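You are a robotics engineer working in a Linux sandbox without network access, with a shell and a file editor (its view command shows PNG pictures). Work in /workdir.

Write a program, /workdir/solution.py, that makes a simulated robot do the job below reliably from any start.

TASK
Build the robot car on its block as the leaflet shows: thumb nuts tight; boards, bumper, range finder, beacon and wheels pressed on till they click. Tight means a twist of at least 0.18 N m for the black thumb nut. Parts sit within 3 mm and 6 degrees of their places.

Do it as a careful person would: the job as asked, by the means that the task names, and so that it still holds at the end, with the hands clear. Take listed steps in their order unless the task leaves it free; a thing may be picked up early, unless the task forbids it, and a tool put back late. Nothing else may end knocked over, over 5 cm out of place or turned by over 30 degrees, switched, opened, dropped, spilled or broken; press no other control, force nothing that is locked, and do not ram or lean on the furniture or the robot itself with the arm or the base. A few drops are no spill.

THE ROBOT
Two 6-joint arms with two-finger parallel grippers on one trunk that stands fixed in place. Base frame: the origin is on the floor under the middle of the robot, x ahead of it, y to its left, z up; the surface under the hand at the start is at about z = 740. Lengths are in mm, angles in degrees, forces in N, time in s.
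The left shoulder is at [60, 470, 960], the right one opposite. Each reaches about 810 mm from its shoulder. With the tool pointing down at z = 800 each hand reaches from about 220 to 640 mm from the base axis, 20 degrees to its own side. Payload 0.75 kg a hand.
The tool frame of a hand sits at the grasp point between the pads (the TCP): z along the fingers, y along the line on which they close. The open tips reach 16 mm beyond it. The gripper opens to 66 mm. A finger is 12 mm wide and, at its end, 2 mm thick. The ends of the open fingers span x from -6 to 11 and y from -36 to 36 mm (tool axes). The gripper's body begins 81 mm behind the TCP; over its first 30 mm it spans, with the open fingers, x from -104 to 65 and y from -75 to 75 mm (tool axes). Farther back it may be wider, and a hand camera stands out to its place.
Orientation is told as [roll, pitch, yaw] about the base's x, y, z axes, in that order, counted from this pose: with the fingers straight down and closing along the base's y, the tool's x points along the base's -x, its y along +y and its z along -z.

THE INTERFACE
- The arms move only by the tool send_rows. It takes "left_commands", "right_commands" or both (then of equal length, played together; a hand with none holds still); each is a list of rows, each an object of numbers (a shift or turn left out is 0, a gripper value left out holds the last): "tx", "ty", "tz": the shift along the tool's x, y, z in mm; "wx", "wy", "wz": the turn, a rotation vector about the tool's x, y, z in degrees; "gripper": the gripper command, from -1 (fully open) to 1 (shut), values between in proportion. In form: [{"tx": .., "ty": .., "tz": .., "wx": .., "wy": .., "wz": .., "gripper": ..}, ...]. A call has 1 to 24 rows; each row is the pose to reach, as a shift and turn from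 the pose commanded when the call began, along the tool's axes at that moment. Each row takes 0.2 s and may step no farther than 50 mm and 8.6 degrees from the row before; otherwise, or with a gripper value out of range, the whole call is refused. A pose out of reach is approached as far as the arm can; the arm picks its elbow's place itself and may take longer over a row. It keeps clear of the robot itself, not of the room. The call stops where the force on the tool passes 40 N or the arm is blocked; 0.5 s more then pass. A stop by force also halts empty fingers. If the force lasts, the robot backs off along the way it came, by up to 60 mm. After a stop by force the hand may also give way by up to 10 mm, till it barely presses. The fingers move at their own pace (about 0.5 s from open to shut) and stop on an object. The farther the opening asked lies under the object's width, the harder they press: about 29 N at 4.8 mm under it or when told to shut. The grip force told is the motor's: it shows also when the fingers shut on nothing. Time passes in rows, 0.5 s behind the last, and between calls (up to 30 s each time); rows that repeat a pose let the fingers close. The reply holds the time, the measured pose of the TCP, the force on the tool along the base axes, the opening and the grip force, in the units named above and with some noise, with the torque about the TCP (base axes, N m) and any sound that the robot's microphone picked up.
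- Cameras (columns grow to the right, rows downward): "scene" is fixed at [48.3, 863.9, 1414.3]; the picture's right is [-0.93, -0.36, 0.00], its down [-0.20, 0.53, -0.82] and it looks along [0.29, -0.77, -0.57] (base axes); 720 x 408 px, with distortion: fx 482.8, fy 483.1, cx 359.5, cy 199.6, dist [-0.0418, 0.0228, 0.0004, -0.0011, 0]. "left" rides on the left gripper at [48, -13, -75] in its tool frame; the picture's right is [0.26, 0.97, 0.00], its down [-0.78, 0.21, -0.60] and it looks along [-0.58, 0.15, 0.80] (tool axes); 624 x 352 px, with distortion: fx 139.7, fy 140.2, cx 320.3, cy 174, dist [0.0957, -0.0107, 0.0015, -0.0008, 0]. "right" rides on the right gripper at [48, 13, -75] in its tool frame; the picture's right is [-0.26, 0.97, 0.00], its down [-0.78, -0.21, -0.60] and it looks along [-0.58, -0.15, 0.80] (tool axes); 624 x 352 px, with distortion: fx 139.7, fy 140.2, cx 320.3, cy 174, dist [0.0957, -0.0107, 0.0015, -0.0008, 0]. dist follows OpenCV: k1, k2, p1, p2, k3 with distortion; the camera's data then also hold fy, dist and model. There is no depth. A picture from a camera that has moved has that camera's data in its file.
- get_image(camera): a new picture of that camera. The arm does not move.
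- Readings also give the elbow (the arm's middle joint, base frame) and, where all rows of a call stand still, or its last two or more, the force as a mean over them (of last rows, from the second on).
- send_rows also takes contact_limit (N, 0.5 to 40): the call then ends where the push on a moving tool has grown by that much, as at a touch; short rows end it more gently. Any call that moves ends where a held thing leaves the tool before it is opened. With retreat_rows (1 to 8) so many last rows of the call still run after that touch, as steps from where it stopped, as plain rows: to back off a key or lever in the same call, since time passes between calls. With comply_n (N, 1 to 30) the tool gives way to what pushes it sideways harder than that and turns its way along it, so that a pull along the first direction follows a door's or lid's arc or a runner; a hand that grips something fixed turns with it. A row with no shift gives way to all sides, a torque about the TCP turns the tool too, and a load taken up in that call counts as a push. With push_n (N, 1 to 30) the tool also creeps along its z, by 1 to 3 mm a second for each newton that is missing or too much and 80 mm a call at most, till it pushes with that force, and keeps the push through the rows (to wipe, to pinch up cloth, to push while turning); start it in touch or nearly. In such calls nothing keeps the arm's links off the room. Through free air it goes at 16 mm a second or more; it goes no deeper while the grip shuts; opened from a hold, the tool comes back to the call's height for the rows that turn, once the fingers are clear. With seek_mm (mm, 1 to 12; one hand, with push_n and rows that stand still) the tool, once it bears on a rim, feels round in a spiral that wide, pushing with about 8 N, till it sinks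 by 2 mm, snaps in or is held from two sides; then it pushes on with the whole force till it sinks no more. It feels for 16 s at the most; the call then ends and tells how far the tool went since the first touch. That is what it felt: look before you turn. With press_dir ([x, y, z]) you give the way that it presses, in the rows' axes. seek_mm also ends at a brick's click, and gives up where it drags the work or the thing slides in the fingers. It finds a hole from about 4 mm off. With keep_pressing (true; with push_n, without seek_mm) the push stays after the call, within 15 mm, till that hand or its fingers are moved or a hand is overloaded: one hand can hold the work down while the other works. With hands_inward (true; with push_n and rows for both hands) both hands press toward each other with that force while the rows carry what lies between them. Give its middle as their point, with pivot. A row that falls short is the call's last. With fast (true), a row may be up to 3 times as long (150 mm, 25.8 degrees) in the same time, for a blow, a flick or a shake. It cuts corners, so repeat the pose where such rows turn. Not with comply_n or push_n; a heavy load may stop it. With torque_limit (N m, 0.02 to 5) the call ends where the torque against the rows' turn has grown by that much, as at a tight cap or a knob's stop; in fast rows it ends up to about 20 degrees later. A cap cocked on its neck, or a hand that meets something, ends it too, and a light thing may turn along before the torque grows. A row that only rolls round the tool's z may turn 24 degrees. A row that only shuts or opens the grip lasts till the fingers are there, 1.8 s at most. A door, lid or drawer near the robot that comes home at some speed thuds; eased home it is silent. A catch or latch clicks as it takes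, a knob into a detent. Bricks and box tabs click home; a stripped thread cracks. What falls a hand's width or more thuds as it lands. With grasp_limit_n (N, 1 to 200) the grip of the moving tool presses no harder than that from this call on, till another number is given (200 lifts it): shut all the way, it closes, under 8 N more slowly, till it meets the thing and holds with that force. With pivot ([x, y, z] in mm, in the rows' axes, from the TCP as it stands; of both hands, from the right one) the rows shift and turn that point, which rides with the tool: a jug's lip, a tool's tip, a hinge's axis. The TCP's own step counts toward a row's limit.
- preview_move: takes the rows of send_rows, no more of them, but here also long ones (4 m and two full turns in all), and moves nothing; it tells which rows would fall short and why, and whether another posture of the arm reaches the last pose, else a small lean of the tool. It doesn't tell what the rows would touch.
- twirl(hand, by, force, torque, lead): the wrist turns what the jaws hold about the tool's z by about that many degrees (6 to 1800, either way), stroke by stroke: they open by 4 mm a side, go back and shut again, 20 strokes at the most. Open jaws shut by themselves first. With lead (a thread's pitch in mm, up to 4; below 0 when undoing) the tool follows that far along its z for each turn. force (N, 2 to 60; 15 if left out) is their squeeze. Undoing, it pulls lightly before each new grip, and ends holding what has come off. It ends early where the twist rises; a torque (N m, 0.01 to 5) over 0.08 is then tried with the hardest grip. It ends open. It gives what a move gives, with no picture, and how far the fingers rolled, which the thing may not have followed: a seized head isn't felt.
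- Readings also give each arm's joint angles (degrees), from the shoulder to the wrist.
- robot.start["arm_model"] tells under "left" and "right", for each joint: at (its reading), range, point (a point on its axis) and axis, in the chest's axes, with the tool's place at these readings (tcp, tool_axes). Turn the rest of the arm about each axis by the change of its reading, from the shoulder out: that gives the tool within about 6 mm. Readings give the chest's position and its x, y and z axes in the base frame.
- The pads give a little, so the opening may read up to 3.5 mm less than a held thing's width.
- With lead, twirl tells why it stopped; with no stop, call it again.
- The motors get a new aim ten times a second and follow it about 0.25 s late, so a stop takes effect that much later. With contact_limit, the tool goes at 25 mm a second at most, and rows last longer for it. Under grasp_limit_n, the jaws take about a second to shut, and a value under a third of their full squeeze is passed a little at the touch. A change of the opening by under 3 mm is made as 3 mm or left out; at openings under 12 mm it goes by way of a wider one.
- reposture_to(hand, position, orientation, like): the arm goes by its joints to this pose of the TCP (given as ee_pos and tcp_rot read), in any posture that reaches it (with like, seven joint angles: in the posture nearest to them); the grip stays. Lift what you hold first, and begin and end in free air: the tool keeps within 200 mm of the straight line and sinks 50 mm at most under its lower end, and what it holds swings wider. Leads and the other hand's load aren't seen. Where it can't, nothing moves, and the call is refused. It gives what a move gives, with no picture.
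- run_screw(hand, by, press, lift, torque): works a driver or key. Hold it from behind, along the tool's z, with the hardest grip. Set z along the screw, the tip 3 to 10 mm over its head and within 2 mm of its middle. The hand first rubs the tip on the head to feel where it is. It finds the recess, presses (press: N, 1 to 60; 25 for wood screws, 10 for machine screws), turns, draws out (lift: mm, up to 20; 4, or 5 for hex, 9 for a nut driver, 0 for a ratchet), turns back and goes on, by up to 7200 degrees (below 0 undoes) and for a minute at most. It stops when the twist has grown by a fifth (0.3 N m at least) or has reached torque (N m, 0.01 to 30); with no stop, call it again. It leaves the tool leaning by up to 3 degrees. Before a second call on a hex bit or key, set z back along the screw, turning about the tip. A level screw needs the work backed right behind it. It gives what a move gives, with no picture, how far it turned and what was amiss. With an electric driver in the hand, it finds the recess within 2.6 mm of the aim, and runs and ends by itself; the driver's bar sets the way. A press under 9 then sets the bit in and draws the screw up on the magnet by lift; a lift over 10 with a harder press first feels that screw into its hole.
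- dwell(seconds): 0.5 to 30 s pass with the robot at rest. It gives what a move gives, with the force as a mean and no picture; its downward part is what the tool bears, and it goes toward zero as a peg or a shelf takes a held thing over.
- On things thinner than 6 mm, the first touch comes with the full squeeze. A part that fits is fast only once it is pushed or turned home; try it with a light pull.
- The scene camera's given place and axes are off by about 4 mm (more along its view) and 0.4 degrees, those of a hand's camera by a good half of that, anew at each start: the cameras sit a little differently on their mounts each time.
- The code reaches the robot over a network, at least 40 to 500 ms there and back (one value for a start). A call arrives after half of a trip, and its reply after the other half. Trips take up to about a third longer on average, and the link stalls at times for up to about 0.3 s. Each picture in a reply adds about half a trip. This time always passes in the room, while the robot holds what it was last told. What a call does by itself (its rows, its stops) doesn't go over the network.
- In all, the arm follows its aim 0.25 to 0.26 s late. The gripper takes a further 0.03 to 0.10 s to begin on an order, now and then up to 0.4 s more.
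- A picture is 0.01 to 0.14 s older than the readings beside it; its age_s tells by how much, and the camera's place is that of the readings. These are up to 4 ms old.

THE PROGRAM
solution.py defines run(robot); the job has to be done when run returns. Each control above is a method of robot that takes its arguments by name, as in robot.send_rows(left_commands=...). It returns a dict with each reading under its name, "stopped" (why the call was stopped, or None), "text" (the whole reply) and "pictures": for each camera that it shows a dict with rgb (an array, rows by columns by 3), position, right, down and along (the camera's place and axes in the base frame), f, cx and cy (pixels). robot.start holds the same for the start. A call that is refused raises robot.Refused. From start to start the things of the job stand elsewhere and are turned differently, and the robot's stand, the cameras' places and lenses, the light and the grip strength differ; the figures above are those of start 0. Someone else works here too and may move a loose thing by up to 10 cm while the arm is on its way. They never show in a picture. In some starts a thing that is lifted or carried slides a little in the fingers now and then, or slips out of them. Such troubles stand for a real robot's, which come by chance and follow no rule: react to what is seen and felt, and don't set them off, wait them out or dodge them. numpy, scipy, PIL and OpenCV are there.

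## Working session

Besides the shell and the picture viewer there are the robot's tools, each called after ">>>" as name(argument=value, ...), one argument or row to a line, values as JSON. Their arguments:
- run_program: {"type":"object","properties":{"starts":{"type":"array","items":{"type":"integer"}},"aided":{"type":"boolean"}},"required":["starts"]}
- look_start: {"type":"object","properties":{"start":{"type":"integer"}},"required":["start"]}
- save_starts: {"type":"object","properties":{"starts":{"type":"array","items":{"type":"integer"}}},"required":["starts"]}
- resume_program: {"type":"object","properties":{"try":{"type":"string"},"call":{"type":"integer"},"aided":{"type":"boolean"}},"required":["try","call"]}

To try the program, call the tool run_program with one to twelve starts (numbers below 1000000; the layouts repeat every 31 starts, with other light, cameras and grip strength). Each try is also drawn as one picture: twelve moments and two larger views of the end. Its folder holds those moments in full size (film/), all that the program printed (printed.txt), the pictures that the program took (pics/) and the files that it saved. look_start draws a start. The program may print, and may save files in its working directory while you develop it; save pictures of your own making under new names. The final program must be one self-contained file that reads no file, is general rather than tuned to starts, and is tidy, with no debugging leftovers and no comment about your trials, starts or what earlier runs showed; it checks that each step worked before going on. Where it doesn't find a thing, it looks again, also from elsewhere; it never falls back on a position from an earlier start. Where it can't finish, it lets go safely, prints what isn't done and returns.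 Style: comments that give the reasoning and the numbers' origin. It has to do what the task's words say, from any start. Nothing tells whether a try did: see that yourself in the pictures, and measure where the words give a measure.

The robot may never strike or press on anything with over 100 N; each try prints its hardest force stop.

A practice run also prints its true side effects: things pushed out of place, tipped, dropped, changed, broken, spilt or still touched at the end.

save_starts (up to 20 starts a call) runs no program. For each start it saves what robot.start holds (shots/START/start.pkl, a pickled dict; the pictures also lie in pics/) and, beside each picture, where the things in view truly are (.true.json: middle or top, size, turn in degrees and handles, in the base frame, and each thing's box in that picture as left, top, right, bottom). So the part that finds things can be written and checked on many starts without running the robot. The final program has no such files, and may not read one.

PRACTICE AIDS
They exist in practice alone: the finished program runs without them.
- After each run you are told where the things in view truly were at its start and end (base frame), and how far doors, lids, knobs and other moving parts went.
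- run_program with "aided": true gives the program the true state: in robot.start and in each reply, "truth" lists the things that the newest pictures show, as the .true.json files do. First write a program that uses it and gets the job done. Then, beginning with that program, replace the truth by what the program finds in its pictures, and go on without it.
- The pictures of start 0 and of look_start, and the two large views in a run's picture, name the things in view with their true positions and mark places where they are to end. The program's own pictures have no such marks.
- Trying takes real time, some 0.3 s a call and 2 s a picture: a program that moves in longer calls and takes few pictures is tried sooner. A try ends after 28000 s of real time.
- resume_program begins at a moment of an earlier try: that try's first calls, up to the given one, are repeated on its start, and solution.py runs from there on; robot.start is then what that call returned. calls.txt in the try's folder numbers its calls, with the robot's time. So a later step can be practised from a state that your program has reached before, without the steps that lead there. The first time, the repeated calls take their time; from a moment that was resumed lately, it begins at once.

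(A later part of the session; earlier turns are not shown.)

```bash
cd /workdir && cat src/e_arm.py src/f_kit.py
```

```text
# ----------------------------------------------------------------------------------------------
# An arm. Its joints are: waist, shoulder, elbow, forearm roll, wrist pitch, tool roll.
# ----------------------------------------------------------------------------------------------

SHOULDERS = {"left": np.array([60.0, 470.0, 960.0]), "right": np.array([60.0, -470.0, 960.0])}
UPPER_ARM, FOREARM, HAND, BEND = 305.85, 300.0, 199.7, 11.23      # from robot.start["arm_model"]
DOWN = np.diag([-1.0, 1.0, -1.0])                                 # the tool at roll, pitch, yaw 0
# Just inside the joints' ranges. The elbow also keeps off the stretched arm and the wrist pitch off
# zero, where the robot would be free to flip the posture.
LOWEST, HIGHEST = np.array([-170, -95, 24, -168, 20, -168]), np.array([170, 69.5, 170, 168, 120, 168])
JOINT_PACE = np.array([7, 4.5, 8, 12, 12, 16])      # degrees a row; faster moves trip the force stop
ROW_SHIFT, ROW_TURN, MOST_ROWS = 45.0, 7.7, 24      # 90 % of what a row may step
# By how many degrees each joint usually trails its aim, measured in free air: by its sag, and by
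# its friction against the way it went. At the shoulder both grow with the arm's reach.
LAG = np.array([[0, 0.11], [-1.3, 0.91], [-0.36, 0.36], [0, 0.26], [-0.05, 0.17], [0, 0.2]])
LAG_SPREAD = np.array([[0.02, 0.02], [0.12, 0.08], [0.08, 0.08], [0.15, 0.07], [0.12, 0.05], [0.08, 0.06]])
SCATTER = np.array([0.45, 0.45, 0.45, 0.12, 0.12, 0.12])      # of where the tool comes to rest
STIFFNESS = np.array([43, 265, 227, 10.4, 37, 10.4])          # N m per radian
FULLY_OPEN = 66.0
PLATFORM = (182, 878)       # x and z of its front edge, with the room that preview_move asks for


def links(side, q):
    """A point on each joint's axis, the axes, and the tool's pose."""
    waist = turn(Z * q[0])
    upper, fore = waist @ turn(Y * (q[1] + BEND)), waist @ turn(Y * (q[1] + q[2]))
    rolled = fore @ turn(Z * q[3])
    R = rolled @ turn(Y * q[4]) @ turn(Z * q[5])
    shoulder = SHOULDERS[side]
    elbow = shoulder + UPPER_ARM * upper[:, 2]
    wrist = elbow + FOREARM * fore[:, 2]
    return (np.array([shoulder, shoulder, elbow, wrist, wrist, wrist]),
            np.array([Z, waist[:, 1], waist[:, 1], fore[:, 2], rolled[:, 1], R[:, 2]]),
            pose(wrist + HAND * R[:, 2], R))


def forward(side, q):
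    return links(side, q)[2]


def backward(side, T):
    """The joint angles of a tool pose, or of an array of them, with the elbow up."""
    x, y, z = np.moveaxis(T[..., :3, 3] - HAND * T[..., :3, 2] - SHOULDERS[side], -1, 0)
    elbow = np.arccos(np.clip((x * x + y * y + z * z - UPPER_ARM ** 2 - FOREARM ** 2) / (2 * UPPER_ARM * FOREARM), -1, 1))
    upper = np.arctan2(np.hypot(x, y), z) - np.arctan2(FOREARM * np.sin(elbow), UPPER_ARM + FOREARM * np.cos(elbow))
    waist = np.arctan2(y, x)
    cw, sw, cp, sp = np.cos(waist), np.sin(waist), np.cos(upper + elbow), np.sin(upper + elbow)
    under, beside, along = (np.stack(v, -1) for v in ((cw * cp, sw * cp, -sp), (-sw, cw, 0 * cw), (cw * sp, sw * sp, cp)))
    tool = np.einsum("...i,...ij->j...", along, T[..., :3, :3])
    roll = np.arctan2((beside * T[..., :3, 2]).sum(-1), (under * T[..., :3, 2]).sum(-1))
    q = np.stack([waist, upper, elbow, roll, np.arccos(np.clip(tool[2], -1, 1)), np.arctan2(tool[1], -tool[0])], -1)
    return np.degrees(q) + (0, -BEND, BEND, 0, 0, 0)


def twists(side, q):
    """The six-step of the tool per degree of each joint, as columns."""
    points, axes, T = links(side, q)
    return np.r_[(np.radians(np.cross(axes, T[:3, 3] - points)) @ T[:3, :3]).T, (axes @ T[:3, :3]).T]


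def leaning(side, position, lean=0.0, spin=0.0):
    """A tool pose whose fingers point down and, by lean, away from the shoulder."""
    away = heading(np.array(position) - SHOULDERS[side])
    return pose(position, turn(Z * away) @ turn(Y * -lean) @ DOWN @ turn(Z * spin))


def camera_pose(picture):
    u, _, v = np.linalg.svd(np.array([picture["right"], picture["down"], picture["along"]], float).T)
    return pose(picture["position"], u @ v)


class Failed(Exception):
    """A step didn't work, for the reason given."""


class Arm:
    """Moves the true tool, not the one that the motors tell of.

    A Kalman filter learns the difference from every picture. Its state is: an offset of each
    joint, a shift of the base, a fixed step at the tool (the camera's mount) and a step that only
    holds near the present posture. A second filter learns each joint's sag and friction, so that
    a move can be aimed beyond its goal by just what the joint will stay behind.
    """

    LOCAL = np.array([0.4, 0.4, 0.4, 0.1, 0.1, 0.1])      # what joint offsets leave unexplained
    UNKNOWN = np.r_[[4, 2, 2, 2, 2, 2], [30, 30, 6], [1, 1, 1, 0.3, 0.3, 0.3], LOCAL]

    def __init__(self, robot, side):
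        self.robot, self.side = robot, side
        self.forget()
        self.lag, self.lag_covariance = LAG.ravel().copy(), np.diag(LAG_SPREAD.ravel() ** 2)
        self.tool = Node("tool", np.eye(4))
        self.fingers = [Node("finger", np.eye(4), finger_model(s), self.tool) for s in SIDES]
        self.q, self.balance, self.blur, self.clicks = None, np.ones(3), 1.1, 0
        self.read(robot.start)
        self.aim, self.held = self.q.copy(), None
        self.told_mount = inverse(forward(side, self.q)) @ camera_pose(robot.start["pictures"][side])
        self.camera = Node("camera", self.told_mount, parent=self.tool)

    # What the readings mean.

    def forget(self):
        self.error, self.covariance = np.zeros(21), np.diag(self.UNKNOWN ** 2)

    def true_pose(self, q):
        e = self.error
        return shifted(forward(self.side, q + e[:6]), e[6:9]) @ step(e[9:15] + e[15:])

    def joints(self, T):
        """The readings at which the true tool has the pose T."""
        e = self.error
        return backward(self.side, pose(-e[6:9]) @ T @ inverse(step(e[9:15] + e[15:]))) - e[:6]

    def reaches(self, T, margin=0.0):
        q = self.joints(T)
        return np.all((q > LOWEST + margin) & (q < HIGHEST - margin), -1)

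    def over_platform(self, q, points):
        """How far these points of the tool keep from the arms' platform, as the robot reckons it."""
        return (apply(forward(self.side, q), points)[:, ::2] - PLATFORM).max(1).min()

    def call(self, control, **arguments):
        try:
            reply = getattr(self.robot, control)(**arguments)
        except self.robot.Refused as refusal:
            raise Failed(f"{control} was refused ({refusal})") from refusal
        self.clicks += any(line.startswith("heard") and "snap" in line for line in reply["text"].splitlines())
        return reply

    def read(self, reply):
        angles = Rotation.from_euler("xyz", reply[self.side + "_tcp_rot"], degrees=True)
        self.reply, self.width = reply, reply[self.side + "_grip_width"]
        self.stand(backward(self.side, pose(reply[self.side + "_ee_pos"], angles.as_matrix() @ DOWN)), self.width)

    def stand(self, q, width):
        """Put the nodes where they are at these readings. The local error fades over 40 degrees."""
        if self.q is not None:
            kept = np.r_[np.ones(15), np.full(6, np.exp(-norm(q - self.q) / 40))]
            self.error *= kept
            self.covariance = self.covariance * np.outer(kept, kept) + np.diag((1 - kept ** 2) * self.UNKNOWN ** 2)
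        self.q, self.tool.T = q, self.true_pose(q)
        for s, finger in zip(SIDES, self.fingers):
            finger.T = flat(0, s * width / 2, 0)

    def look(self):
        picture = self.call("get_image", camera=self.side)["pictures"][self.side]
        self.stand(backward(self.side, camera_pose(picture) @ inverse(self.told_mount)), self.width)
        return picture

    def view(self, picture=None):
        return View(picture or self.look(), self.camera, self.balance, self.blur)

    def sight(self, view, nodes, free, wanted, reaches=(6, 3), guess=None):
        """Fit a picture with the tool free too, and learn from where the tool turns out to be."""
        before = self.true_pose(self.q)
        J = np.c_[twists(self.side, self.q + self.error[:6]), np.r_[before[:3, :3].T, np.zeros((3, 3))],
                  np.eye(6), np.eye(6)]
        S = J @ self.covariance @ J.T
        self.tool.expected, self.tool.covariance = before, S
        self.tool.T = before if guess is None else guess
        agreement = fit([view], nodes, [self.tool] + free, wanted, reaches)
        gain = self.covariance @ J.T @ np.linalg.inv(S)
        self.covariance = self.covariance - gain @ (S - self.tool.covariance) @ gain.T
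        for _ in range(3):
            self.error = self.error + gain @ step_of(inverse(self.true_pose(self.q)) @ self.tool.T)
        return agreement

    # Moving.

    def anchor(self):
        """Make the commanded pose known again: rows count from it, and no reading tells it."""
        self.aim = self.q + self.trailing(self.q, np.zeros(6)) @ self.lag
        T = forward(self.side, self.aim)
        angles = Rotation.from_matrix(T[:3, :3] @ DOWN).as_euler("xyz", degrees=True)
        self.read(self.call("reposture_to", hand=self.side, position=T[:3, 3].tolist(), orientation=angles.tolist(),
                            like=list(map(float, self.reply[self.side + "_joint angles"]))))

    def rows(self, a, b):
        """How many rows the tool needs between two sets of joint angles."""
        six = step_of(inverse(forward(self.side, a)) @ forward(self.side, b))
        return max(norm(six[:3]) / ROW_SHIFT, norm(six[3:]) / ROW_TURN)

    def send(self, aims, width=None, **options):
        """Send joint aims as rows, in halves where they are too long. Returns why the robot stopped, or None."""
        aims = [q for a, b in zip([self.aim, *aims], aims)
                for q in ([(a + b) / 2, b] if self.rows(a, b) > 1.07 else [b])]
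        for first in range(0, len(aims), MOST_ROWS):
            part, origin = aims[first:first + MOST_ROWS], inverse(forward(self.side, self.aim))
            rows = [dict(zip(("tx", "ty", "tz", "wx", "wy", "wz"), step_of(origin @ forward(self.side, q)).tolist()))
                    for q in part]
            if width is not None:
                for row in rows:
                    row["gripper"] = float(np.clip(1 - 2 * width / FULLY_OPEN, -1, 1))
            self.read(self.call("send_rows", **{self.side + "_commands": rows}, **options))
            self.aim = np.array(part[-1])
            if stopped := self.reply["stopped"] or ("out of reach" if "out of reach" in self.reply["text"] else None):
                self.anchor()
                return stopped
        return None

    def follow(self, path, pace=1.0, width=None, free=True, **options):
        """Run through a list of joint readings, easing in and out. In free air, learn from the end."""
        path = np.array(path)
        if (path[-1] < LOWEST - 4).any() or (path[-1] > HIGHEST + (4, 0.7, 4, 4, 4, 4)).any():
            return "out of reach"
        rows = [max(self.rows(a, b), *np.abs(b - a) / JOINT_PACE, 1e-6) for a, b in zip(path, path[1:])]
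        times = np.r_[0, np.cumsum(rows)] / (0.9 * pace)
        count = int(np.ceil(times[-1] + min(2.5, 1.5 * times[-1])))
        speed = np.minimum(3, np.minimum(np.arange(1, count + 1), np.arange(count, 0, -1)))
        at = np.cumsum(speed) / speed.sum() * times[-1]
        aims, last, way = [] if width is None else [self.aim], self.q, np.zeros(6)      # the jaws move first
        ahead = self.aim - self.q
        for q in np.array([np.interp(at, times, joint) for joint in path.T]).T:
            moves = np.abs(q - last) > 0.04
            way = np.where(moves, np.sign(q - last), way)
            ahead = np.where(moves, self.trailing(q, way) @ self.lag, ahead)
            last = np.where(moves, q, last)
            aims.append(np.minimum(last + ahead, HIGHEST + (6, 0.3, 6, 6, 5, 6)))
        travel = norm((path[-1] - path[0])[:5])
        self.lag_covariance += np.diag((LAG_SPREAD * (1, 0.4)).ravel() ** 2) * (0.01 + travel / 100)
        stopped = self.send(aims + aims[-1:], width, **options)
        if free and not stopped:
            self.learn_lag(way)
        return stopped

    def learn_lag(self, way):
        """Each joint that has moved now trails its aim by its sag and half its dead band."""
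        moved = np.nonzero(way)[0]
        H = self.trailing(self.q, way)[moved]
        to_joints = np.linalg.inv(twists(self.side, self.q))[moved] * SCATTER
        S = H @ self.lag_covariance @ H.T + to_joints @ to_joints.T + np.eye(len(moved)) * 0.06 ** 2
        gain = self.lag_covariance @ H.T @ np.linalg.inv(S)
        surprise = (self.aim - self.q)[moved] - H @ self.lag
        if surprise @ np.linalg.solve(S, surprise) < 25:          # else something was touched
            self.lag += gain @ surprise
            self.lag_covariance -= gain @ H @ self.lag_covariance

    def trailing(self, q, way):
        """The matrix that turns the lag's twelve numbers into degrees at each joint."""
        points, _, T = links(self.side, q)
        masses = np.array([points[2], points[3], T[:3, 3] - 130 * T[:3, 2]]) - points[0]
        lever = (masses @ turn(Z * q[0])[:, 0]) @ (0.6, 0.55, 1.0) / 1000      # 1 near the full reach
        rows = np.c_[np.ones(6), way]
        rows[1] *= lever, 0.17 + 0.83 * lever
        return block_diag(*rows)

    def motions(self, q, point):
        """The shift of a point of the room that rides with the tool, and the turn, per degree of each joint."""
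        points, axes, _ = links(self.side, q + self.error[:6])
        return np.r_[np.radians(np.cross(axes, point - self.error[6:9] - points)).T, axes.T]

    def bearing(self, q, point, force):
        """How far beyond q the joints have to aim for the tool to push with a force at a point."""
        return np.degrees(np.degrees(self.motions(q, point)[:3].T @ force / 1000) / STIFFNESS)

    def arc(self, goal, start=None):
        """The path on which all joints turn evenly."""
        return np.linspace(self.q if start is None else self.joints(start), self.joints(goal), 16)

    def line(self, goal, start=None):
        """The path on which the tool goes straight."""
        start = self.true_pose(self.q) if start is None else start
        six = step_of(inverse(start) @ goal)
        return np.array([self.joints(start @ step(six * share)) for share in np.linspace(0, 1, 12)])

    def miss(self, goal, point=(0, 0, 0)):
        """How far a point of the tool is from where it would be at the goal, in the room's axes."""
        return apply(goal, point) - apply(self.tool.T, point)

    def settle(self, goal, tolerance=(0.3, 0.3, 0.6), point=(0, 0, 0), tries=6, free=True):
        for _ in range(tries):
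            if norm(self.miss(goal, point) / tolerance) < 1 and norm(turn_of(inverse(goal) @ self.tool.T)) < 0.7:
                return True
            if self.follow(self.line(goal), 0.4, free=free):
                return False
        return norm(self.miss(goal, point) / tolerance) < 1

    def grip(self, width, **options):
        return self.send([self.aim], width, **options)


# ----------------------------------------------------------------------------------------------
# The parts: their places in the car and where they can be gripped.
# ----------------------------------------------------------------------------------------------

CHASSIS_TOP = 783.8
DECK_TOP = 44.5
ON_BACK = turn(Y * -90)
PINCH = np.array([2.6, 0.0, 14.0])      # the middle of the fingertips' faces, in the tool's axes


# Points of a fingertip's face that are 2.5 mm or more from its end.
PAD = np.array(list(itertools.product((-1.5, 2.6, 6.8), [0], (13.5, 11, 8))))
# A part stays in the jaws as they meet it, even if that is not square to its faces. 12 degrees of slant
# along the closing line bring the wrist 45 mm nearer to the shoulder, or out of a neighbour's way.
SLANTS = (0, 6, -6, 12, -12)


class Grip:
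    """A pose of the tool in a part's frame, the width held there and the opening to come with.
    In a rough grip the part may turn, so it only serves to bring the part nearer."""

    def __init__(self, T, width, spare, cost, rough=False):
        self.T, self.width, self.opening = T, width, min(width + spare, FULLY_OPEN)
        self.cost, self.rough = cost, rough


def pinches(axis, width, places, spare=14.0, cost=0.0, slants=SLANTS):
    """All grips that close along an axis on one of these places; the first place is the best."""
    grips = []
    for y, angle, slant in itertools.product((axis, -axis), range(0, 360, 6), slants):
        z = turn(axis * angle) @ (Y if axis[2] else Z)
        R = np.c_[np.cross(y, z), y, z] @ turn(X * slant)
        grips += [Grip(pose(place - R @ PINCH, R), width / np.cos(np.radians(slant)), spare,
                       cost + 0.04 * norm(np.subtract(place, places[0])) + abs(slant) / 4) for place in places]
    return grips


class Part(Node):
    """seat is its place on the chassis, and entry how far out of that it meets its guides or stud.
    It looks the same every period degrees about its axis (0: it is round). push is the most that it
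    gets to make it click. lying is how it is turned when it lies on the table as it came."""

    def __init__(self, name, solids, seat, entry, grips, period=360, axis=Z, push=0, lying=np.eye(3)):
        super().__init__(name, np.eye(4), solids)
        self.seat, self.entry, self.period, self.axis = flat(*seat), entry, period, axis
        self.grips = [grip for grip in grips if self.pinched(grip.T, grip.width)]
        self.push, self.lying = push, lying
        self.out = axis if axis[2] else axis * np.sign(seat[1])      # the way in which it would come off
        self.skin = surface(solids, 90)
        self.size = np.sqrt(self.skin[3] * len(self.skin[0]))
        self.found = self.fitted = False
        self.raised = 0.0

    def pinched(self, tool, width):
        """Whether both fingertips bear on it, with the tool at this pose in its frame."""
        pads = apply(tool, np.vstack([PAD + Y * s * (width / 2 - 1) for s in SIDES]))
        return distance(self.solids, pads).reshape(2, -1).min(1).max() < 0.5

    def resting(self, R):
        """Its pose when it lies on the table, turned by R, with its middle over the origin."""
        return pose((*-(R @ self.middle)[:2], TABLE_TOP + self.raised - (self.corners @ R[2]).min()), R)

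    def twins(self, T):
        return [T @ pose(R=turn(self.axis * angle)) for angle in range(0, 360, self.period or 12)]

    def off(self, T):
        """By how many mm and degrees it is off a pose."""
        here = self.world()
        if not self.period:
            angle = np.degrees(np.arccos(min((here[:3, :3] @ self.axis) @ (T[:3, :3] @ self.axis), 1)))
        else:
            angle = min(norm(turn_of(inverse(twin) @ here)) for twin in self.twins(T))
        return norm(self.centre() - apply(T, self.middle)), angle

    def rests(self):
        """The turns in which it can lie: as it came, and on each face of its hull from which it takes
        a tilt of 10 degrees to topple it. Those that look alike count once."""
        hull, weight, rests = ConvexHull(self.corners), self.skin[0].mean(0), [self.lying]
        for *down, offset in np.unique(hull.equations.round(2), axis=0):
            R = Rotation.align_vectors(-Z, down)[0].as_matrix()
            points = (self.corners - weight) @ R.T
            sole = ConvexHull(points[points[:, 2] < points[:, 2].min() + 0.6, :2], qhull_options="QJ")
            steady = -sole.equations[:, 2].max() > -points[:, 2].min() * np.tan(np.radians(10))
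            if steady and all(T[2, :3] @ R[2] < 0.97 for rest in rests for T in self.twins(pose(R=rest))):
                rests.append(R)
        return rests


def spread(xs, ys, zs):
    return list(itertools.product(xs, ys, zs))


def kit():
    """In the leaflet's order."""
    motor = pinches(Y, 18.2, [(4, 0, 14), (9, 0, 16), (-9, 0, 14)]) + pinches(Z, 21.6, [(6, 0, 11)], cost=1, slants=[0])
    nut = pinches(Y, 25.4, [(0, 0, 10)], slants=[0])
    wheel = pinches(Y, 25.4, [(0, 0, 27), (0, 0, 29.5)])
    # The deck is wider than the jaws. They take the range finder's guides, which lie nearly in line
    # with its weight, and as low down as the lean allows: the guides are only 5 mm high.
    # The camera has to be on the outer side, or the deck would hide the car from it.
    deck = [grip for grip in pinches(X, 22.1, spread([-102.55], (13.2, -13.2), (7.1, 7.7, 8.3, 8.9)), spare=8,
                                     slants=[0])
            if grip.T[1, 0] * apply(grip.T, PINCH)[1] > 0]
    for grip in deck:
        grip.cost = apply(grip.T, PINCH)[2] - 7.1 + 20 * abs(grip.T[1, 2])      # leaning, it holds badly
    return [
        Part("left motor", motor_model(1), (57.65, 42, 0), 8, motor),
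        Part("right motor", motor_model(-1), (57.65, -42, 0), 8, motor),
        Part("cell pack", cells_model(), (5, 0, 0), 9, pinches(X, 29.6, spread([0], (0, 10, -10), [17]))
             + pinches(Y, 57.8, [(0, 0, 17)], cost=1) + pinches(Z, 29.6, [(0, 0, 15)], cost=1), 180),
        Part("motor clamp", clamp_model(), (75, 0, 17), 40,
             pinches(X, 22.4, spread([0], (0, 12, -12, 24, -24), (5.5, 7)))
             + pinches(Y, 23.8, [(0, 28, 14)], cost=2) + pinches(Y, 23.8, [(0, -28, 14)], cost=2), 180),
        Part("bumper", bumper_model(), (-102, 0, 0), 5, pinches(X, 17.5, spread([-2], (0, 12, -12), [13]))
             + pinches(Z, 19.8, [(0, 0, 10)], cost=1), push=33),
        Part("driver board", driver_model(), (-41, 0, 0), 6, pinches(X, 43, spread([0], [0], (4, 5.5)))
             + pinches(Y, 43, spread([0], [0], (4, 5.5))), push=25),
        Part("long spacer", spacer_model(40), (-75, 0, 0), 57, pinches(Y, 15.6, [(0, 0, 28), (0, 0, 20)], slants=[0]), 0),
        Part("short spacer", spacer_model(13), (75, 0, 27), 30, pinches(Y, 15.6, [(0, 0, 7.5)], slants=[0]), 0),
        Part("deck", deck_model(), (0, 0, 40), 17, deck),
        Part("front nut", nut_model(), (-75, 0, DECK_TOP), 12.5, nut, 0),
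        Part("rear nut", nut_model(), (75, 0, DECK_TOP), 12.5, nut, 0),
        Part("controller board", controller_model(), (27.2, 0, DECK_TOP), 5,
             pinches(X, 60.6, spread([0], (0, 10, -10, 20, -20), (4.5, 6))), push=21),
        Part("breadboard", breadboard_model(), (-35.85, 0, DECK_TOP), 5,
             pinches(X, 44, spread([0], (0, 6, -6, 12, -12), (5.5, 7))), push=25),
        Part("battery", battery_model(), (101.15, 0, DECK_TOP), 18, pinches(Y, 26, [(0, 0, 32), (0, 0, 25), (0, 0, 39)])
             + pinches(X, 17, [(0, 0, 32), (0, 0, 25)]), 180),
        Part("beacon", beacon_model(), (-74.8, -30, DECK_TOP), 5, pinches(Y, 16.2, [(0, 0, 20)]), 0,
             push=17, lying=ON_BACK),
        Part("range finder", finder_model(), (-104.05, 0, DECK_TOP), 5, pinches(Y, 44.8, [(2, 0, 18.2)]),
             push=21, lying=ON_BACK),
        Part("left wheel", wheel_model(), (78.7, 70, 11), 7, wheel, 0, Y, push=17),
        Part("right wheel", wheel_model(), (78.7, -70, 11), 7, wheel, 0, Y, push=17)]
```

```bash
cd /workdir && cat src/h_plan.py src/i_move.py
```

```text
# ----------------------------------------------------------------------------------------------
# Planning: which hand takes a part how, and where it is set down if one grip can't do it all.
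# ----------------------------------------------------------------------------------------------

def finger_points(s):
    """Points on a finger: rings round the wedge, close together at its tip, and some on the rest."""
    wedge, *rest = finger_model(s)
    tip, waist = wedge.corners[[0, 1, 3, 2]], wedge.corners[[4, 5, 7, 6]]
    rings = [tip + (waist - tip) * share for share in (0, 0.05, 0.1, 0.17, 0.25, 0.35, 0.47, 0.6, 0.8, 1)]
    return np.vstack([ring + (np.roll(ring, 1, 0) - ring) * share for ring in rings for share in (0, 1 / 3, 2 / 3)]
                     + [surface(rest, 60)[0]] + [solid.corners for solid in rest])


# The rail, the hand camera, the housing opposite it and the wrist, within the span that the task tells.
BODY = [box((-25, 25), (-75, 75), (-111, -81), DARK), box((25, 66), (-30, 30), (-111, -70), DARK),
        box((-104, -25), (-35, 35), (-135, -90), DARK), box((-35, 35), (-35, 35), (-240, -111), DARK)]
FINGER_POINTS = [finger_points(s) for s in SIDES]
BODY_POINTS = np.vstack([surface(BODY, 200)[0]] + [solid.corners for solid in BODY])
STEEPEST = 62.0         # degrees from upright; beyond it the rail meets the table
RELEASE = 5.0           # mm that the jaws open to let go
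LIFT, HOVER = 22.0, 14.0    # mm that a part is lifted off the table, and held over its entry
NUT_PLAY = 6.0          # mm that the jaws open to go back round a nut
NUT_TRAVEL = 6.0        # mm over the deck at which a nut's thread takes; its pitch is 1 mm
LEG_RISK = 3.0          # each grip and set-down is a risk of its own, as much as a very awkward posture
STANDOFF = 45.0         # mm from which the hand looks at a thing and comes in


def hand_points(opening):
    """The hand's outside, and the room each point needs: more, the farther it is from the tips."""
    points = np.vstack([p + Y * s * opening / 2 for s, p in zip(SIDES, FINGER_POINTS)] + [BODY_POINTS])
    return points, np.minimum(0.06 * (16 - points[:, 2]), 7)


OUTLINE = hand_points(30)[0][ConvexHull(hand_points(30)[0]).vertices]


def clearance(obstacles, points, margins=0.0, enough=15.0):
    """The least room between these points and the obstacles, beyond the margins."""
    margins, least = np.broadcast_to(margins, len(points)), enough
    for node in obstacles:
        p = apply(inverse(node.world()), points)
        near = np.maximum(node.low - p, p - node.high).max(1) - margins < least
        if near.any():
            least = min(least, (distance(node.solids, p[near]) - margins[near]).min())
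    return least


def backed(T, by):
    return T @ flat(0, 0, -by)


def strain(arm, tools, rise):
    """How awkward it is for an arm to take these poses and to rise from them; inf if it can't.
    Near the stretched arm a millimetre takes degrees of the shoulder, which has the most friction."""
    raised = tools.copy()
    raised[..., 2, 3] += rise
    q = arm.joints(np.array([tools, raised]))
    lean = np.degrees(np.arccos(np.clip(-tools[..., 2, 2], -1, 1)))
    room = np.minimum(q - LOWEST, HIGHEST - q).min((0, -1))
    cost = ((lean / 45) ** 2 + (q[0, ..., 5] / 250) ** 2 + 5 / (np.abs(room) + 1)
            + 4 * np.exp((LOWEST[2] - q[..., 2].min(0)) / 12))
    return np.where((lean < STEEPEST) & (room > 1.2), cost, np.inf)


class Leg:
    """One hand carries a part, held by a grip, from one pose to another; the last leg ends in its seat."""

    def __init__(self, part, arm, grip, start, end, last, cost):
        self.part, self.arm, self.grip = part, arm, grip
        self.start, self.end, self.last, self.cost = start, end, last, cost


def efforts(arms, tools, rise):
    """The strain of these poses for one arm, then for the other; inf where the hand meets the table."""
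    cost = np.full((len(arms), len(tools)), np.inf)
    possible = np.nonzero(tools[:, 2, 2] < 0)[0]
    possible = possible[(tools[possible, 2, :3] @ OUTLINE.T).min(1) + tools[possible, 2, 3] > TABLE_TOP]
    cost[:, possible] = [strain(arm, tools[possible], rise) for arm in arms]
    return cost.ravel()


def crowding(part, T, grip, seated, obstacles):
    """The cost of the hand's lack of room at a pose of the part, and on its way in or out."""
    points, margins = hand_points(min(grip.opening, grip.width + RELEASE) if seated else grip.opening)
    swept = np.vstack([apply(backed(grip.T, by), points) for by in (0, 20, STANDOFF)])
    own = clearance([part], apply(part.world(), swept), 0.0, 4.0)
    aside = part.out * (1, 1, 0) * RELEASE * seated              # a wheel clicks before it is quite home
    room = clearance(obstacles, apply(T, swept) + aside, np.tile(margins, 3), 4.0) if own > 0.3 else 0
    return 0.25 * (4 - room) + max(1.5 - own, 0) if room > 0.3 else np.inf


def cheapest(arms, part, grips, stops, goals, obstacles):
    """The first leg of the cheapest chain of up to three from where the part is, by way of stops, to
    one of the goals; with no goals, to any stop.

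    cost holds a row for each pose of the part and a column for each hand and grip. Room for the
    hand is dear to work out, so it is only added where the cheapest chain passes.
    """
    starts = part.twins(part.world())
    poses = np.array(starts + stops + goals)
    kind = np.repeat([0, 1, 2], [len(starts), len(stops), len(goals)])
    holds = np.array([grip.T for grip in grips])
    cost = np.array([efforts(arms, T @ holds, part.entry + HOVER if k == 2 else LIFT) for T, k in zip(poses, kind)])
    cost += np.tile([grip.cost for grip in grips], len(arms))
    turned_over = poses[:, 2, :3] @ poses[0, 2, :3] < 0.99
    cost[np.ix_((kind == 2) | turned_over, np.tile([grip.rough for grip in grips], len(arms)))] = np.inf
    columns = np.nonzero(np.isfinite(cost).sum(0) > 1)[0]
    cost, checked = cost[:, columns], set()
    while len(columns):
        total, trail, best = np.where(kind == 0, 0.0, np.inf), [], (np.inf, 0, 0)
        for depth in range(3 if stops and goals else 1):
            rows = np.nonzero(total + LEG_RISK < best[0])[0]
            if not len(rows):
                break
            taken = total[rows, None] + cost[rows]
            left = taken.min(0) + cost + LEG_RISK
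            trail.append((rows[taken.argmin(0)], left.argmin(1)))
            total = left.min(1)
            finished = np.where(kind == kind[-1], total, np.inf)
            best = min(best, (finished.min(), depth, finished.argmin()))
            total[kind != 1] = np.inf
        if not np.isfinite(best[0]) or kind[-1] == 0:
            break
        chain, end = [], best[2]
        for came_from, held_by in trail[best[1]::-1]:
            chain.append((came_from[held_by[end]], held_by[end], end))
            end = chain[-1][0]
        fresh = {(row, column) for a, column, b in chain for row in (a, b)} - checked
        for row, column in fresh or [chain[-1][:2]]:
            arm, grip = arms[columns[column] // len(grips)], grips[columns[column] % len(grips)]
            if not fresh:
                return Leg(part, arm, grip, poses[row], poses[chain[-1][2]], kind[chain[-1][2]] == 2, best[0])
            cost[row, column] += crowding(part, poses[row], grip, kind[row] == 2, obstacles)
            if arm.over_platform(arm.joints(poses[row] @ grip.T), np.vstack([OUTLINE, OUTLINE - Z * STANDOFF])) < 3:
                cost[row, column] = np.inf
        checked |= fresh
    return None


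def askew(part):
    """The level grips, turned about the vertical: with them the tool can lean toward a far part that
    lies across its way."""
    up, grips = part.world()[2, :3], []
    for grip, yaw in itertools.product(part.grips, (15, -15, 30, -30, 45, -45)):
        width = (grip.width + 10 * np.sin(np.radians(abs(yaw)))) / np.cos(np.radians(yaw))      # a tip is 10 wide
        if abs(grip.T[:3, 1] @ up) < 0.05 and grip.T[:3, 2] @ up < -0.4 and width < FULLY_OPEN - 3:
            pinch = pose(apply(grip.T, PINCH))
            grips.append(Grip(pinch @ pose(R=turn(up * yaw)) @ inverse(pinch) @ grip.T, width, 12,
                              grip.cost + 3 + abs(yaw) / 10, True))
    return grips


def free_poses(part, obstacles):
    """Poses on the table with room round the part and its grip near both arms: for each yaw the best
    three, as it lies now and, if it lies on its side, also standing."""
    corner, free = np.array([100, -500]), np.zeros((700, 1000), np.uint8)      # 1 mm a cell
    free[TABLE_AREA[0][0] - corner[0]:] = 1
    for node in obstacles:
        cv2.fillConvexPoly(free, cv2.convexHull(np.int32(apply(node.world(), node.corners)[:, :2] - corner)[:, ::-1].copy()), 0)
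    room = cv2.distanceTransform(free, cv2.DIST_L2, 3)
    places, poses = lattice((230, 470), (-210, 210), 10), []
    for R in [part.world()[:3, :3]] + ([np.eye(3)] if part.world()[2, 2] < 0.7 and part.axis[2] else []):
        for yaw in range(0, 360, 15):
            T = shifted(part.resting(turn(Z * yaw) @ R), -Z * part.raised)
            T = shifted(T, -apply(T @ part.grips[0].T, PINCH) * (1, 1, 0))
            cells = np.int32((places[:, None] + apply(T, np.vstack([part.skin[0], part.corners[::3]])))[..., :2] - corner)
            least = room[cells[..., 0].clip(0, 699), cells[..., 1]].min(1)
            worth = np.where(least > 8, np.minimum(least, 40) - 0.15 * np.linalg.norm(places - (310, 0, 0), axis=1), -np.inf)
            for _ in range(3):
                if np.isfinite(worth.max()):
                    poses.append(shifted(T, places[worth.argmax()]))
                    worth[np.linalg.norm(places - places[worth.argmax()], axis=1) < 50] = -np.inf
    return poses


def plan(arms, part, goals, obstacles):
    """The next leg of a part's way to one of the goals, or None. obstacles[0] is the table."""
    leg = cheapest(arms, part, part.grips, [], goals, obstacles) if goals else None
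    if leg is None or leg.cost > 3 * LEG_RISK + 0.5:             # two legs cost that much at best
        leg = cheapest(arms, part, part.grips + askew(part), free_poses(part, obstacles[1:]), goals, obstacles)
    return leg


def stroke(arms, nut, seat, obstacles):
    """The hand, the grip and the yaws with which a nut on its stud can be turned farthest at a time.

    A hand that has to lean to reach the nut swings round it on a cone.
    """
    yaws, best = np.arange(0, -720, -4), (0, None)
    turns = np.array([seat @ flat(0, 0, 0, yaw) for yaw in yaws])
    points, margins = hand_points(nut.grips[0].width + NUT_PLAY)
    for grip in sorted((g for g in nut.grips if g.T[2, 2] < -0.5 and g.T[1, 1] > 0), key=lambda g: g.T[2, 2]):
        tools = turns @ grip.T
        for arm in arms:
            good = strain(arm, tools, NUT_TRAVEL + 6) < 3.2
            if min(good.sum() * 2, 300) <= best[0]:
                continue
            room = [ok and clearance(obstacles, apply(T, points), margins, 1.0) >= 1
                    for ok, T in zip(good[:90], tools)]
            good &= np.tile(room, 2)
            joined = good[1:] & good[:-1] & (np.abs(np.diff(arm.joints(tools), axis=0)).max(1) < 15)
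            ends = np.nonzero(np.diff(np.r_[0, joined, 0]))[0].reshape(-1, 2)
            for first, last in ends:
                spare = max(last - first - 75, 0) // 2
                run = yaws[first + spare:last + 1 - spare]
                best = max(best, (min(run[0] - run[-1], 300), (arm, grip, run)), key=lambda b: b[0])
    return best[1]


# ----------------------------------------------------------------------------------------------
# Handling: taking a part up, carrying it and letting it go.
# ----------------------------------------------------------------------------------------------

ROOM = 20.0             # mm kept from everything on a long move; the joints trail by up to half of it
IN_GRIP = (0.7, 0.4, 0.5, 0.5, 2, 0.7)     # how a part may sit off in the jaws: it can pivot about y
SLIDES = np.array(list(itertools.product(np.arange(-9, 9.1, 1.5), [0], np.arange(-6, 12.1, 1.5), [0], range(-15, 16, 3), [0])))
MOVED = 125.0           # mm round its place in which a part is looked for first: it may be moved by 100


class Handler(Bench):

    def obstacles(self, but=None):
        return [node for node in self.known() + self.unseen if node is not but]

    def use(self, arm):
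        """Make room for this arm."""
        for other in self.arms:
            if other is not arm and norm(other.tool.T[:3, 3] - station(other.side, *PARKED)[:3, 3]) > 60:
                self.travel(other, station(other.side, *PARKED))

    def travel(self, arm, goal, width=None):
        """Go to a pose by the lowest arc that keeps clear; the shoulder lifts it in the middle."""
        points = hand_points(max(arm.width, width or 0))[0][::2]
        if arm.held:
            points = np.vstack([points, apply(arm.held.T, np.vstack([arm.held.corners, arm.held.skin[0]]))])
        obstacles, t = self.obstacles(arm.held), np.linspace(0, 1, 25)
        best = (-np.inf, None)
        for lift in (0, 2, 4, 7, 10, 14, 20, 28):
            wait = min(lift / 30, 0.2)
            path = arm.q + np.outer(np.clip((t - wait) / (1 - 2 * wait), 0, 1), arm.joints(goal) - arm.q)
            path[:, 1] -= lift * np.minimum(1, np.minimum(t, 1 - t) / 0.3)
            swept = np.array([apply(arm.true_pose(q), points) for q in path])
            room = np.array([min(clearance(obstacles, p, 0.0, ROOM), arm.over_platform(q, points) + 8)
                             for p, q in zip(swept, path)])
            near_ends = [room[k] - 2 + 0.15 * np.linalg.norm(swept[:, 0] - swept[k, 0], axis=1) for k in (0, -1)]
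            best = max(best, ((room - np.minimum(ROOM, np.minimum(*near_ends))).min(), path), key=lambda b: b[0])
            if best[0] >= 0:
                break
        note("travel", arm.side, best[0], arm.tool.T[:3, 3].round(), goal[:3, 3].round()) if best[0] < 0 else None
        self.check(arm, arm.follow(best[1], width=width))

    def check(self, arm, stopped):
        if arm.held and arm.width < 5:
            raise Failed(f"the {arm.held.name} fell out of the jaws")
        if stopped:
            raise Failed(f"the {arm.side} arm was stopped ({stopped})")

    def go(self, arm, goal, pace=0.4, free=True):
        self.check(arm, arm.follow(arm.line(goal), pace, free=free))

    # Looking.

    def scene(self, arm, part):
        return [node for node in self.known() if node is not part] + [part] + arm.fingers

    def inspect(self, arm, part, reaches=(6, 3), view=None):
        """Fit the tool and this part to a picture. Returns how well the part agrees."""
        view = view or arm.view()
        wanted = [node for node in self.car() + [self.studs] if node is not part] + [part]
        before, was = arm.tool.T, part.T  # dev
        agreement = arm.sight(view, self.scene(arm, part), [part], wanted, reaches)
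        debug(self, arm, view, self.scene(arm, part), part, agreement, before, was)
        return agreement[part][0]

    def around(self, place, radius):
        cells = lattice((-radius, radius), (-radius, radius), 4)
        return cells[np.linalg.norm(cells, axis=1) <= radius] + (*place[:2], 0)

    def still_there(self, arm, part, view):
        """Whether no other place near by suits the part clearly better than the one remembered."""
        evidence = [Evidence(view, [node for node in self.known() if node is not part], arm.fingers)]
        remembered, middle = part.T, part.centre()
        stayed = self.fit_on_table(part, remembered, evidence, (12, 6, 3))
        there = part.T
        score, T = self.guess(part, evidence, self.around(middle, MOVED), remembered[:3, :3])
        moved, part.T = (0, there) if T is None else self.judge(part, T, evidence)
        shift, angle = part.off(there)
        note("there?", part.name, stayed, "else", score, moved, shift, angle)
        part.T = there
        return stayed > AGREES / 2 and (moved < max(AGREES, 1.25 * stayed) or (shift < 4 and angle < 10))

    def look_for(self, part):
        """Look from above round the place where a part was last, then over the whole table. It may
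        have fallen over, but is rather taken to lie as it came."""
        last, part.found, evidence = part.centre() * (1, 1, 0) + Z * TABLE_TOP, False, []
        part.attach(None)
        faced = part.T
        near = [(arm, self.viewpoint(arm, last, 190, spin)) for arm in sorted(
            self.arms, key=lambda a: norm(SHOULDERS[a.side] - last)) for spin in (-110, 0, 110)]
        everywhere = [(arm, station(arm.side, *s)) for arm in self.arms for s in SURVEY]
        for stops, shifts in (([n for n in near if n[1] is not None][:3], self.around(last, 1.5 * MOVED)),
                              (everywhere, lattice(*TABLE_AREA, 5) + Y * self.chassis.T[1, 3])):
            for arm, T in stops:
                self.use(arm)
                self.travel(arm, T, FULLY_OPEN)
                evidence.append(self.glance(arm))
            best = (AGREES, None)
            for k, R in enumerate(part.rests()):
                places = shifts
                for _ in range(3):
                    score, T = self.guess(part, evidence, places, R)
                    if T is None:
                        break
                    part.T = faced
                    agreement, fitted = self.judge(part, T, evidence)
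                    note("seek", part.name, k, score, agreement, apply(fitted, part.middle).round())
                    best = max(best, (agreement * (0.85 if k else 1), fitted), key=lambda b: b[0])
                    places = places[np.linalg.norm((places - apply(T, part.middle))[:, :2], axis=1) > 20]
            if best[1] is not None:
                part.T, part.found = best[1], True
                return
        part.T = faced
        raise Failed(f"the {part.name} can't be found")

    def watch(self, arm, share=1.0):
        """See how the held part sits in the jaws, and whether it has slid in them."""
        part, view, pinch = arm.held, arm.view(), arm.tool.T @ pose(PINCH)
        nodes, was = self.scene(arm, part), part.T
        part.expect(IN_GRIP, pinch)
        still = fit([view], nodes, [part], [part], (5, 3))[part][0]
        part.T = was
        snap(view, nodes, [part], part, SLIDES @ adjoint(inverse(part.world()) @ pinch).T, 28)
        part.expect(np.multiply(IN_GRIP, (3, 1, 3, 1, 3, 1)), pinch)
        slid = fit([view], nodes, [part], [part], (8, 5, 3))[part][0]
        if slid < 1.3 * still + 0.05:
            part.T = was
        else:
            note("SLID", part.name, still, slid, step_of(inverse(pose(PINCH)) @ part.T @ inverse(was) @ pose(PINCH)))
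            share = 1.0
        part.expect(np.multiply(IN_GRIP, share), pinch)
        if self.inspect(arm, part, (5, 3), view) < AGREES / 2:
            raise Failed(f"the {part.name} doesn't show where it should be in the jaws")

    # Gripping and letting go.

    def pick(self, part, leg):
        arm, grip, hold, part.T = leg.arm, leg.grip, leg.grip.T, leg.start
        self.use(arm)
        self.travel(arm, backed(part.T @ hold, STANDOFF), grip.opening)
        view = arm.view()
        if not self.still_there(arm, part, view):
            raise Failed(f"the {part.name} isn't where it was")
        part.expect(ON_TABLE, pose(part.centre()))
        agreement = self.inspect(arm, part, view=view)
        self.go(arm, backed(part.T @ hold, 16))
        part.expect((1.5, 1.5, 0.3, 0.2, 0.2, 2), pose(part.centre()))
        if self.inspect(arm, part) < 0.35 * agreement:
            raise Failed(f"the {part.name} isn't where it was")
        arm.settle(backed(part.T @ hold, 16), (1, 1, 3), PINCH, 3)
        arm.settle(part.T @ hold, (1.2, 1.2, 1.0), PINCH, 4)
        note("gripping", part.name, arm.miss(part.T @ hold, PINCH))
        if part is self.deck:                 # the tips go down on it, to get all the height of the guides
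            self.go(arm, shifted(part.T @ hold, -Z * 3), 0.2, free=False)
        arm.grip(0)
        note("width", arm.width, grip.width)
        if abs(arm.width + 1.7 - grip.width) > 4:
            raise Failed(f"the jaws didn't get the {part.name}")
        # The jaws have centred it and turned it square to themselves.
        six = step_of(inverse(arm.tool.T) @ part.T @ hold) * (1, 0, 1, 0, 1, 0)
        part.T, part.parent, arm.held = step(six) @ inverse(hold), arm.tool, part
        self.go(arm, shifted(arm.tool.T, Z * LIFT))
        self.watch(arm)

    def holding(self, arm, T):
        """The tool's pose at which the held part has the pose T."""
        return T @ inverse(arm.held.T)

    def has_room(self, arm, T):
        """Whether the hand can put the part there as it really holds it."""
        tool = self.holding(arm, T)
        room = clearance(self.obstacles(arm.held), apply(tool, hand_points(arm.width)[0]))
        note("room", room) if room < 0.5 else None
        return arm.reaches(tool, -0.5) and room > -1.5

    def let_go(self, arm, opening, parent=None):
        part, arm.held = arm.held, None
        part.attach(parent)
        arm.grip(opening)
        self.go(arm, backed(arm.tool.T, STANDOFF))

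    def set_down(self, arm, T):
        part = arm.held
        self.travel(arm, self.holding(arm, shifted(T, Z * LIFT)))
        self.watch(arm)
        self.go(arm, self.holding(arm, shifted(T, -Z * 1.5)), 0.25, free=False)
        self.let_go(arm, arm.width + 14)
        part.T = T
        part.expect(ON_TABLE, pose(part.centre()))
        self.inspect(arm, part, (8, 5, 3))
```

```bash
cd /workdir && cat src/j_build.py
```

```text
# ----------------------------------------------------------------------------------------------
# Building.
# ----------------------------------------------------------------------------------------------

# A part goes in from about 1 mm off, and the arm scatters by half of that.
# The third number turns it, by so many mm at its ends.
PECKS = [(0, 0, 0), (0, 0, 0), *[(*p, 0) for p in circle((0, 0), 1.1, 6)[[0, 3, 1, 4, 2, 5]]], (0, 0, 1), (0, 0, -1),
         *[(*p, k % 3 - 1) for k, p in enumerate(circle((0, 0), 2.1, 11)[np.arange(11) * 4 % 11])]]
TIGHT = 0.18            # N m, from the task


class Builder(Handler):

    def seat(self, part):
        """What goes on the deck goes where the deck really is."""
        on_deck = self.deck.fitted and part is not self.deck and part.seat[2, 3] == DECK_TOP
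        return (self.deck.world() @ inverse(self.deck.seat) if on_deck else self.chassis.T) @ part.seat

    def next_leg(self, part):
        """If no grip has room, the nearest loose part is taken out of the way."""
        leg = plan(self.arms, part, part.twins(self.seat(part)), self.obstacles(part))
        loose = [p for p in self.parts if p.found and not p.fitted and p is not part]
        for other in sorted(loose, key=lambda p: norm(p.centre() - part.centre()))[:2]:
            leg = leg or plan(self.arms, other, [], self.obstacles(other))
        if leg is None:
            raise Failed(f"no grip on the {part.name} has room")
        return leg

    def install(self, part):
        """After any trouble the hand is freed and the part looked for anew."""
        for attempt in range(6):
            leg = None
            try:
                if attempt or not part.found:
                    self.look_for(part)
                for _ in range(4):
                    leg = plan(self.arms, part, self.seat(part), self.obstacles(part))
                    note("leg", part.name, leg.arm.side, leg.cost, leg.last, "lean", [round(np.degrees(np.arccos(-(T @ leg.grip.T)[2, 2].clip(-1, 1)))) for T in (leg.start, leg.end)], apply(leg.grip.T, PINCH))
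                    self.pick(part, leg)
                    if leg.last:
                        return self.insert(part, leg)
                    self.set_down(leg.arm, leg.end)
                    part.raised = 0.0
            except Failed as trouble:
                print(f"Trying again: {trouble}.")
                note("TROUBLE", trouble)
                if leg:
                    self.withdraw(leg)
        raise Failed(f"the {part.name} couldn't be fitted")

    def withdraw(self, leg):
        """Free the hand: a part that it still holds goes back to where it was taken from."""
        arm, part = leg.arm, leg.arm.held
        if part and arm.width > 5:
            try:
                self.go(arm, shifted(arm.tool.T, part.out * (part.entry + HOVER)), 0.25, free=False)
                return self.set_down(arm, leg.start)
            except Failed:
                pass
        if arm.held:
            arm.held = part.attach(None)
        arm.grip(max(arm.width + RELEASE, leg.grip.opening))
        arm.follow(arm.line(backed(arm.tool.T, STANDOFF)), 0.4)

    def pecks(self, arm, seat, mouth=(0, 0, 0)):
        """Lower the held part again and again, each time a little beside, and yield where its mouth
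        has got to. Sliding it about on the rim instead would drag the chassis along."""
        part = arm.held
        axes, entry = np.c_[X, np.cross(part.out, X), part.out], part.entry

        def above(height, x=0.0, y=0.0, twist=0.0):
            yaw = np.degrees(twist / np.abs(part.corners[:, :2]).max()) * bool(part.period)
            return self.holding(arm, shifted(seat @ flat(0, 0, 0, yaw), axes @ (x, y, height)))

        def off():
            return (apply(part.world(), mouth) - apply(seat, mouth)) @ axes

        self.travel(arm, above(entry + HOVER))
        self.watch(arm, 0.4)
        for count, beside in enumerate(PECKS):
            if not self.has_room(arm, shifted(seat, part.out * 3)):
                raise Failed(f"the {part.name} has slid too far in the jaws")
            self.go(arm, above(entry + 5, *beside), 0.25)
            if count % 3 == 0:
                self.watch(arm, 0.4)
            self.go(arm, above(max(entry - 9, -2), *beside), 0.1, free=False)
            note("peck", np.array(beside), off())
            yield off()
            self.go(arm, above(entry + 10, *off()[:2], beside[2]), free=False)
        raise Failed(f"the {part.name} doesn't go in")

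    def insert(self, part, leg):
        arm, seat = leg.arm, leg.end
        if part is self.deck:
            self.hinge(arm, seat)
        elif part.push:
            self.click_in(arm, seat)
        else:
            self.lower_in(arm, seat)
        self.let_go(arm, leg.grip.width + RELEASE, self.chassis)
        self.verify(arm, part)

    def lower_in(self, arm, seat):
        """Heights are known to 2.5 mm or so; a part is in once it is 4 mm under the rim."""
        part = arm.held
        floor = NUT_TRAVEL * ("nut" in part.name)
        for off in self.pecks(arm, seat):
            if off[2] < max(part.entry - 4, floor + 3.5):
                self.go(arm, self.holding(arm, shifted(seat, (*off[:2], floor - 3))), 0.2, free=False)
                height = part.world()[2, 3] - seat[2, 3]
                note("lowered", height)
                if height < floor + 4:
                    return

    def click_in(self, arm, seat):
        """The guides are too low to tell their rim from the catch for sure, but the click tells.
        The part is pressed where it lands lower than it has so far, and now and then in any case."""
        part, clicks, rim = arm.held, arm.clicks, arm.held.entry + 0.3
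        for count, off in enumerate(self.pecks(arm, seat)):
            if arm.clicks == clicks and (off[2] < rim - 1.3 or count % 4 == 3):
                self.press(arm, part.centre(), -part.out, part.push)
                rim = min(rim, off[2] + 0.6)
            if arm.clicks > clicks:
                return

    def press(self, arm, point, way, most):
        """Push ever harder till something clicks, then ease off."""
        start, goal, clicks = arm.q.copy(), arm.q.copy(), arm.clicks
        for force in range(9, most + 1, 4):
            last, goal = goal, start + arm.bearing(start, point, way * force)
            stopped = arm.follow([last, goal], 0.3, free=False)
            note("press", force, arm.clicks - clicks, stopped and stopped[:60], arm.reply[arm.side + "_contact_force"])
            if stopped:                       # the robot has eased off by itself
                return
            if arm.clicks > clicks:
                break
        arm.follow([goal, arm.q], 0.5, free=False)

    def hinge(self, arm, seat):
        """Thread the deck on the front stud with its rear end up, then swing that down on the other."""
        deck, front = arm.held, seat @ flat(-75, 0, 0)

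        def swung(rear_up, beside=0.0):
            return front @ step((0, 0, 0, 0, -np.degrees(rear_up / 150), np.degrees(beside / 150))) @ flat(75, 0, 0)

        off = next(off for off in self.pecks(arm, swung(10), (-75, 0, 0)) if off[2] < deck.entry - 4)
        off[2] = deck.entry - 7
        for beside in (0, 0, 1.2, -1.2, 0, 2.4, -2.4, 3.6, -3.6):
            self.go(arm, self.holding(arm, shifted(swung(11, beside), off)), 0.2, free=False)
            self.go(arm, self.holding(arm, shifted(swung(1, beside), off)), 0.1, free=False)
            self.watch(arm)
            rear = apply(inverse(seat) @ deck.world(), (75, 0, 0))
            note("swing", beside, rear, apply(inverse(seat) @ deck.world(), (-75, 0, 0)))
            if rear[2] < deck.entry - 2.5:
                return self.go(arm, self.holding(arm, shifted(seat, (*off[:2], -2.5))), 0.2, free=False)
        raise Failed("the deck doesn't go on the rear stud")

    def verify(self, arm, part):
        """Measure a part that was let go in its place, then note it as lying flat in its guides."""
        view, seat = arm.view(), shifted(self.seat(part), Z * NUT_TRAVEL * ("nut" in part.name))
        part.expect((1.5, 1.5, 1.5, 2, 2, 2), pose(part.centre()))
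        agreement = self.inspect(arm, part, view=view)
        note("placed", part.name, agreement, np.array(part.off(seat)))
        part.T = inverse(self.chassis.T) @ min(part.twins(seat), key=lambda T: norm(turn_of(inverse(T) @ part.world())))
        part.expect((0.7, 0.7, 0.3, 0.2, 0.2, 1.5), pose(part.centre()))
        self.inspect(arm, part, (4, 3), view)
        part.fitted = True

    def tighten(self, nut):
        way = stroke(self.arms, nut, self.chassis.T @ nut.seat, self.obstacles(nut))
        if way is None:
            raise Failed(f"no hand has room to turn the {nut.name}")
        for _ in range(3):
            try:
                return self.screw(nut, *way)
            except Failed as trouble:
                print(f"Trying again: {trouble}.")
                note("TROUBLE", trouble)
                self.withdraw(Leg(way[0], way[1], None, None, True, 0))
        raise Failed(f"the {nut.name} isn't tight")

    def screw(self, nut, arm, grip, yaws):
        """Run a nut down stroke by stroke, then turn on till the jaws slip, which they do at 0.4 N m or so."""
        seat = self.chassis.T @ nut.seat
        opening, longest = grip.width + NUT_PLAY, yaws[0] - yaws[-1]
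        height = min(nut.world()[2, 3] - seat[2, 3], NUT_TRAVEL + 1)
        note("stroke", arm.side, np.degrees(np.arccos(-grip.T[2, 2])), yaws[0], yaws[-1], height)

        def tools(span):
            """Aimed 1 mm low, so that the hand never lifts the car by the nut."""
            return np.array([seat @ flat(0, 0, height - 1, yaw) @ grip.T for yaw in yaws if yaw <= yaws[-1] + span])

        def measure():
            nut.T = shifted(nut.seat, Z * height)
            nut.expect((0.3, 0.3, 1, 0.3, 0.3, 0.1))
            self.inspect(arm, nut)
            return float(np.clip(nut.T[2, 3] - DECK_TOP, 0, NUT_TRAVEL + 1))

        def swing(span, width, pieces=1, **options):
            """Go back with open jaws, then clockwise. Returns the torque read after each piece."""
            path, twists = arm.joints(tools(span)), []
            back = arm.joints(tools(longest))[::-1]
            back = back[np.abs(back - arm.q).sum(1).argmin():len(path)]
            self.check(arm, arm.follow(np.vstack([arm.q, back[1:], path[0]]), width=opening))
            for piece in np.array_split(path[1:], pieces):
                stopped = arm.follow(np.vstack([arm.q, piece]), width=width, free=False, **options)
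                twists.append(np.nan if stopped else arm.reply[arm.side + "_wrist_torque"][2])
            note(span, stopped and stopped[:70], height, arm.width, np.array(twists), arm.miss(tools(span)[-1], PINCH))
            if arm.width < grip.width - 4:
                raise Failed(f"the jaws missed the {nut.name}")
            return np.array(twists)

        self.use(arm)
        self.travel(arm, backed(tools(0)[0], STANDOFF), opening)
        height = measure()
        arm.settle(tools(0)[0], (1.2, 1.2, 1.5), PINCH, 3)
        for count in range(1, 720 * int(NUT_TRAVEL) // longest + 3):
            if height > 0.4:
                span = min(longest, max(height * 360 - 100, 36))
                if np.isnan(swing(span, 0, **({"torque_limit": 0.15} if height < 3 else {}))[0]):
                    break
                height -= span / 360
                if count % (1 + 280 // longest) == 0:
                    height = measure()
        # The torque that is read holds the joints' friction; a stroke with open jaws tells how much.
        # The knurl makes the jaws' hold rise and fall every 30 degrees, so it is read thrice a stroke.
        friction, twists = swing(36, opening, 3), [0, 0]
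        while len(twists) < 900 // min(longest, 36) and sorted(twists)[-2] < 1.5 * TIGHT:
            height = max(height - 0.1, 0)
            twists.append(np.nan_to_num(swing(36, 0, 3) - friction).max())
        note("twists", np.array(twists))
        arm.follow([arm.aim, arm.q], 0.5, free=False)
        arm.grip(opening)
        self.go(arm, backed(arm.tool.T, STANDOFF))
        if sorted(twists)[-2] < TIGHT or measure() > 1.5:
            raise Failed(f"the {nut.name} didn't get tight")

    def build(self):
        self.find_all(self.survey())
        checkpoint(self, "found")  # dev
        self.assemble()

    def assemble(self):
        for part in self.parts:
            if not part.fitted:
                self.install(part)
                if "nut" in part.name:
                    self.tighten(part)
                checkpoint(self, part.name)  # dev
        for arm in self.arms:
            self.travel(arm, station(arm.side, *PARKED))
```

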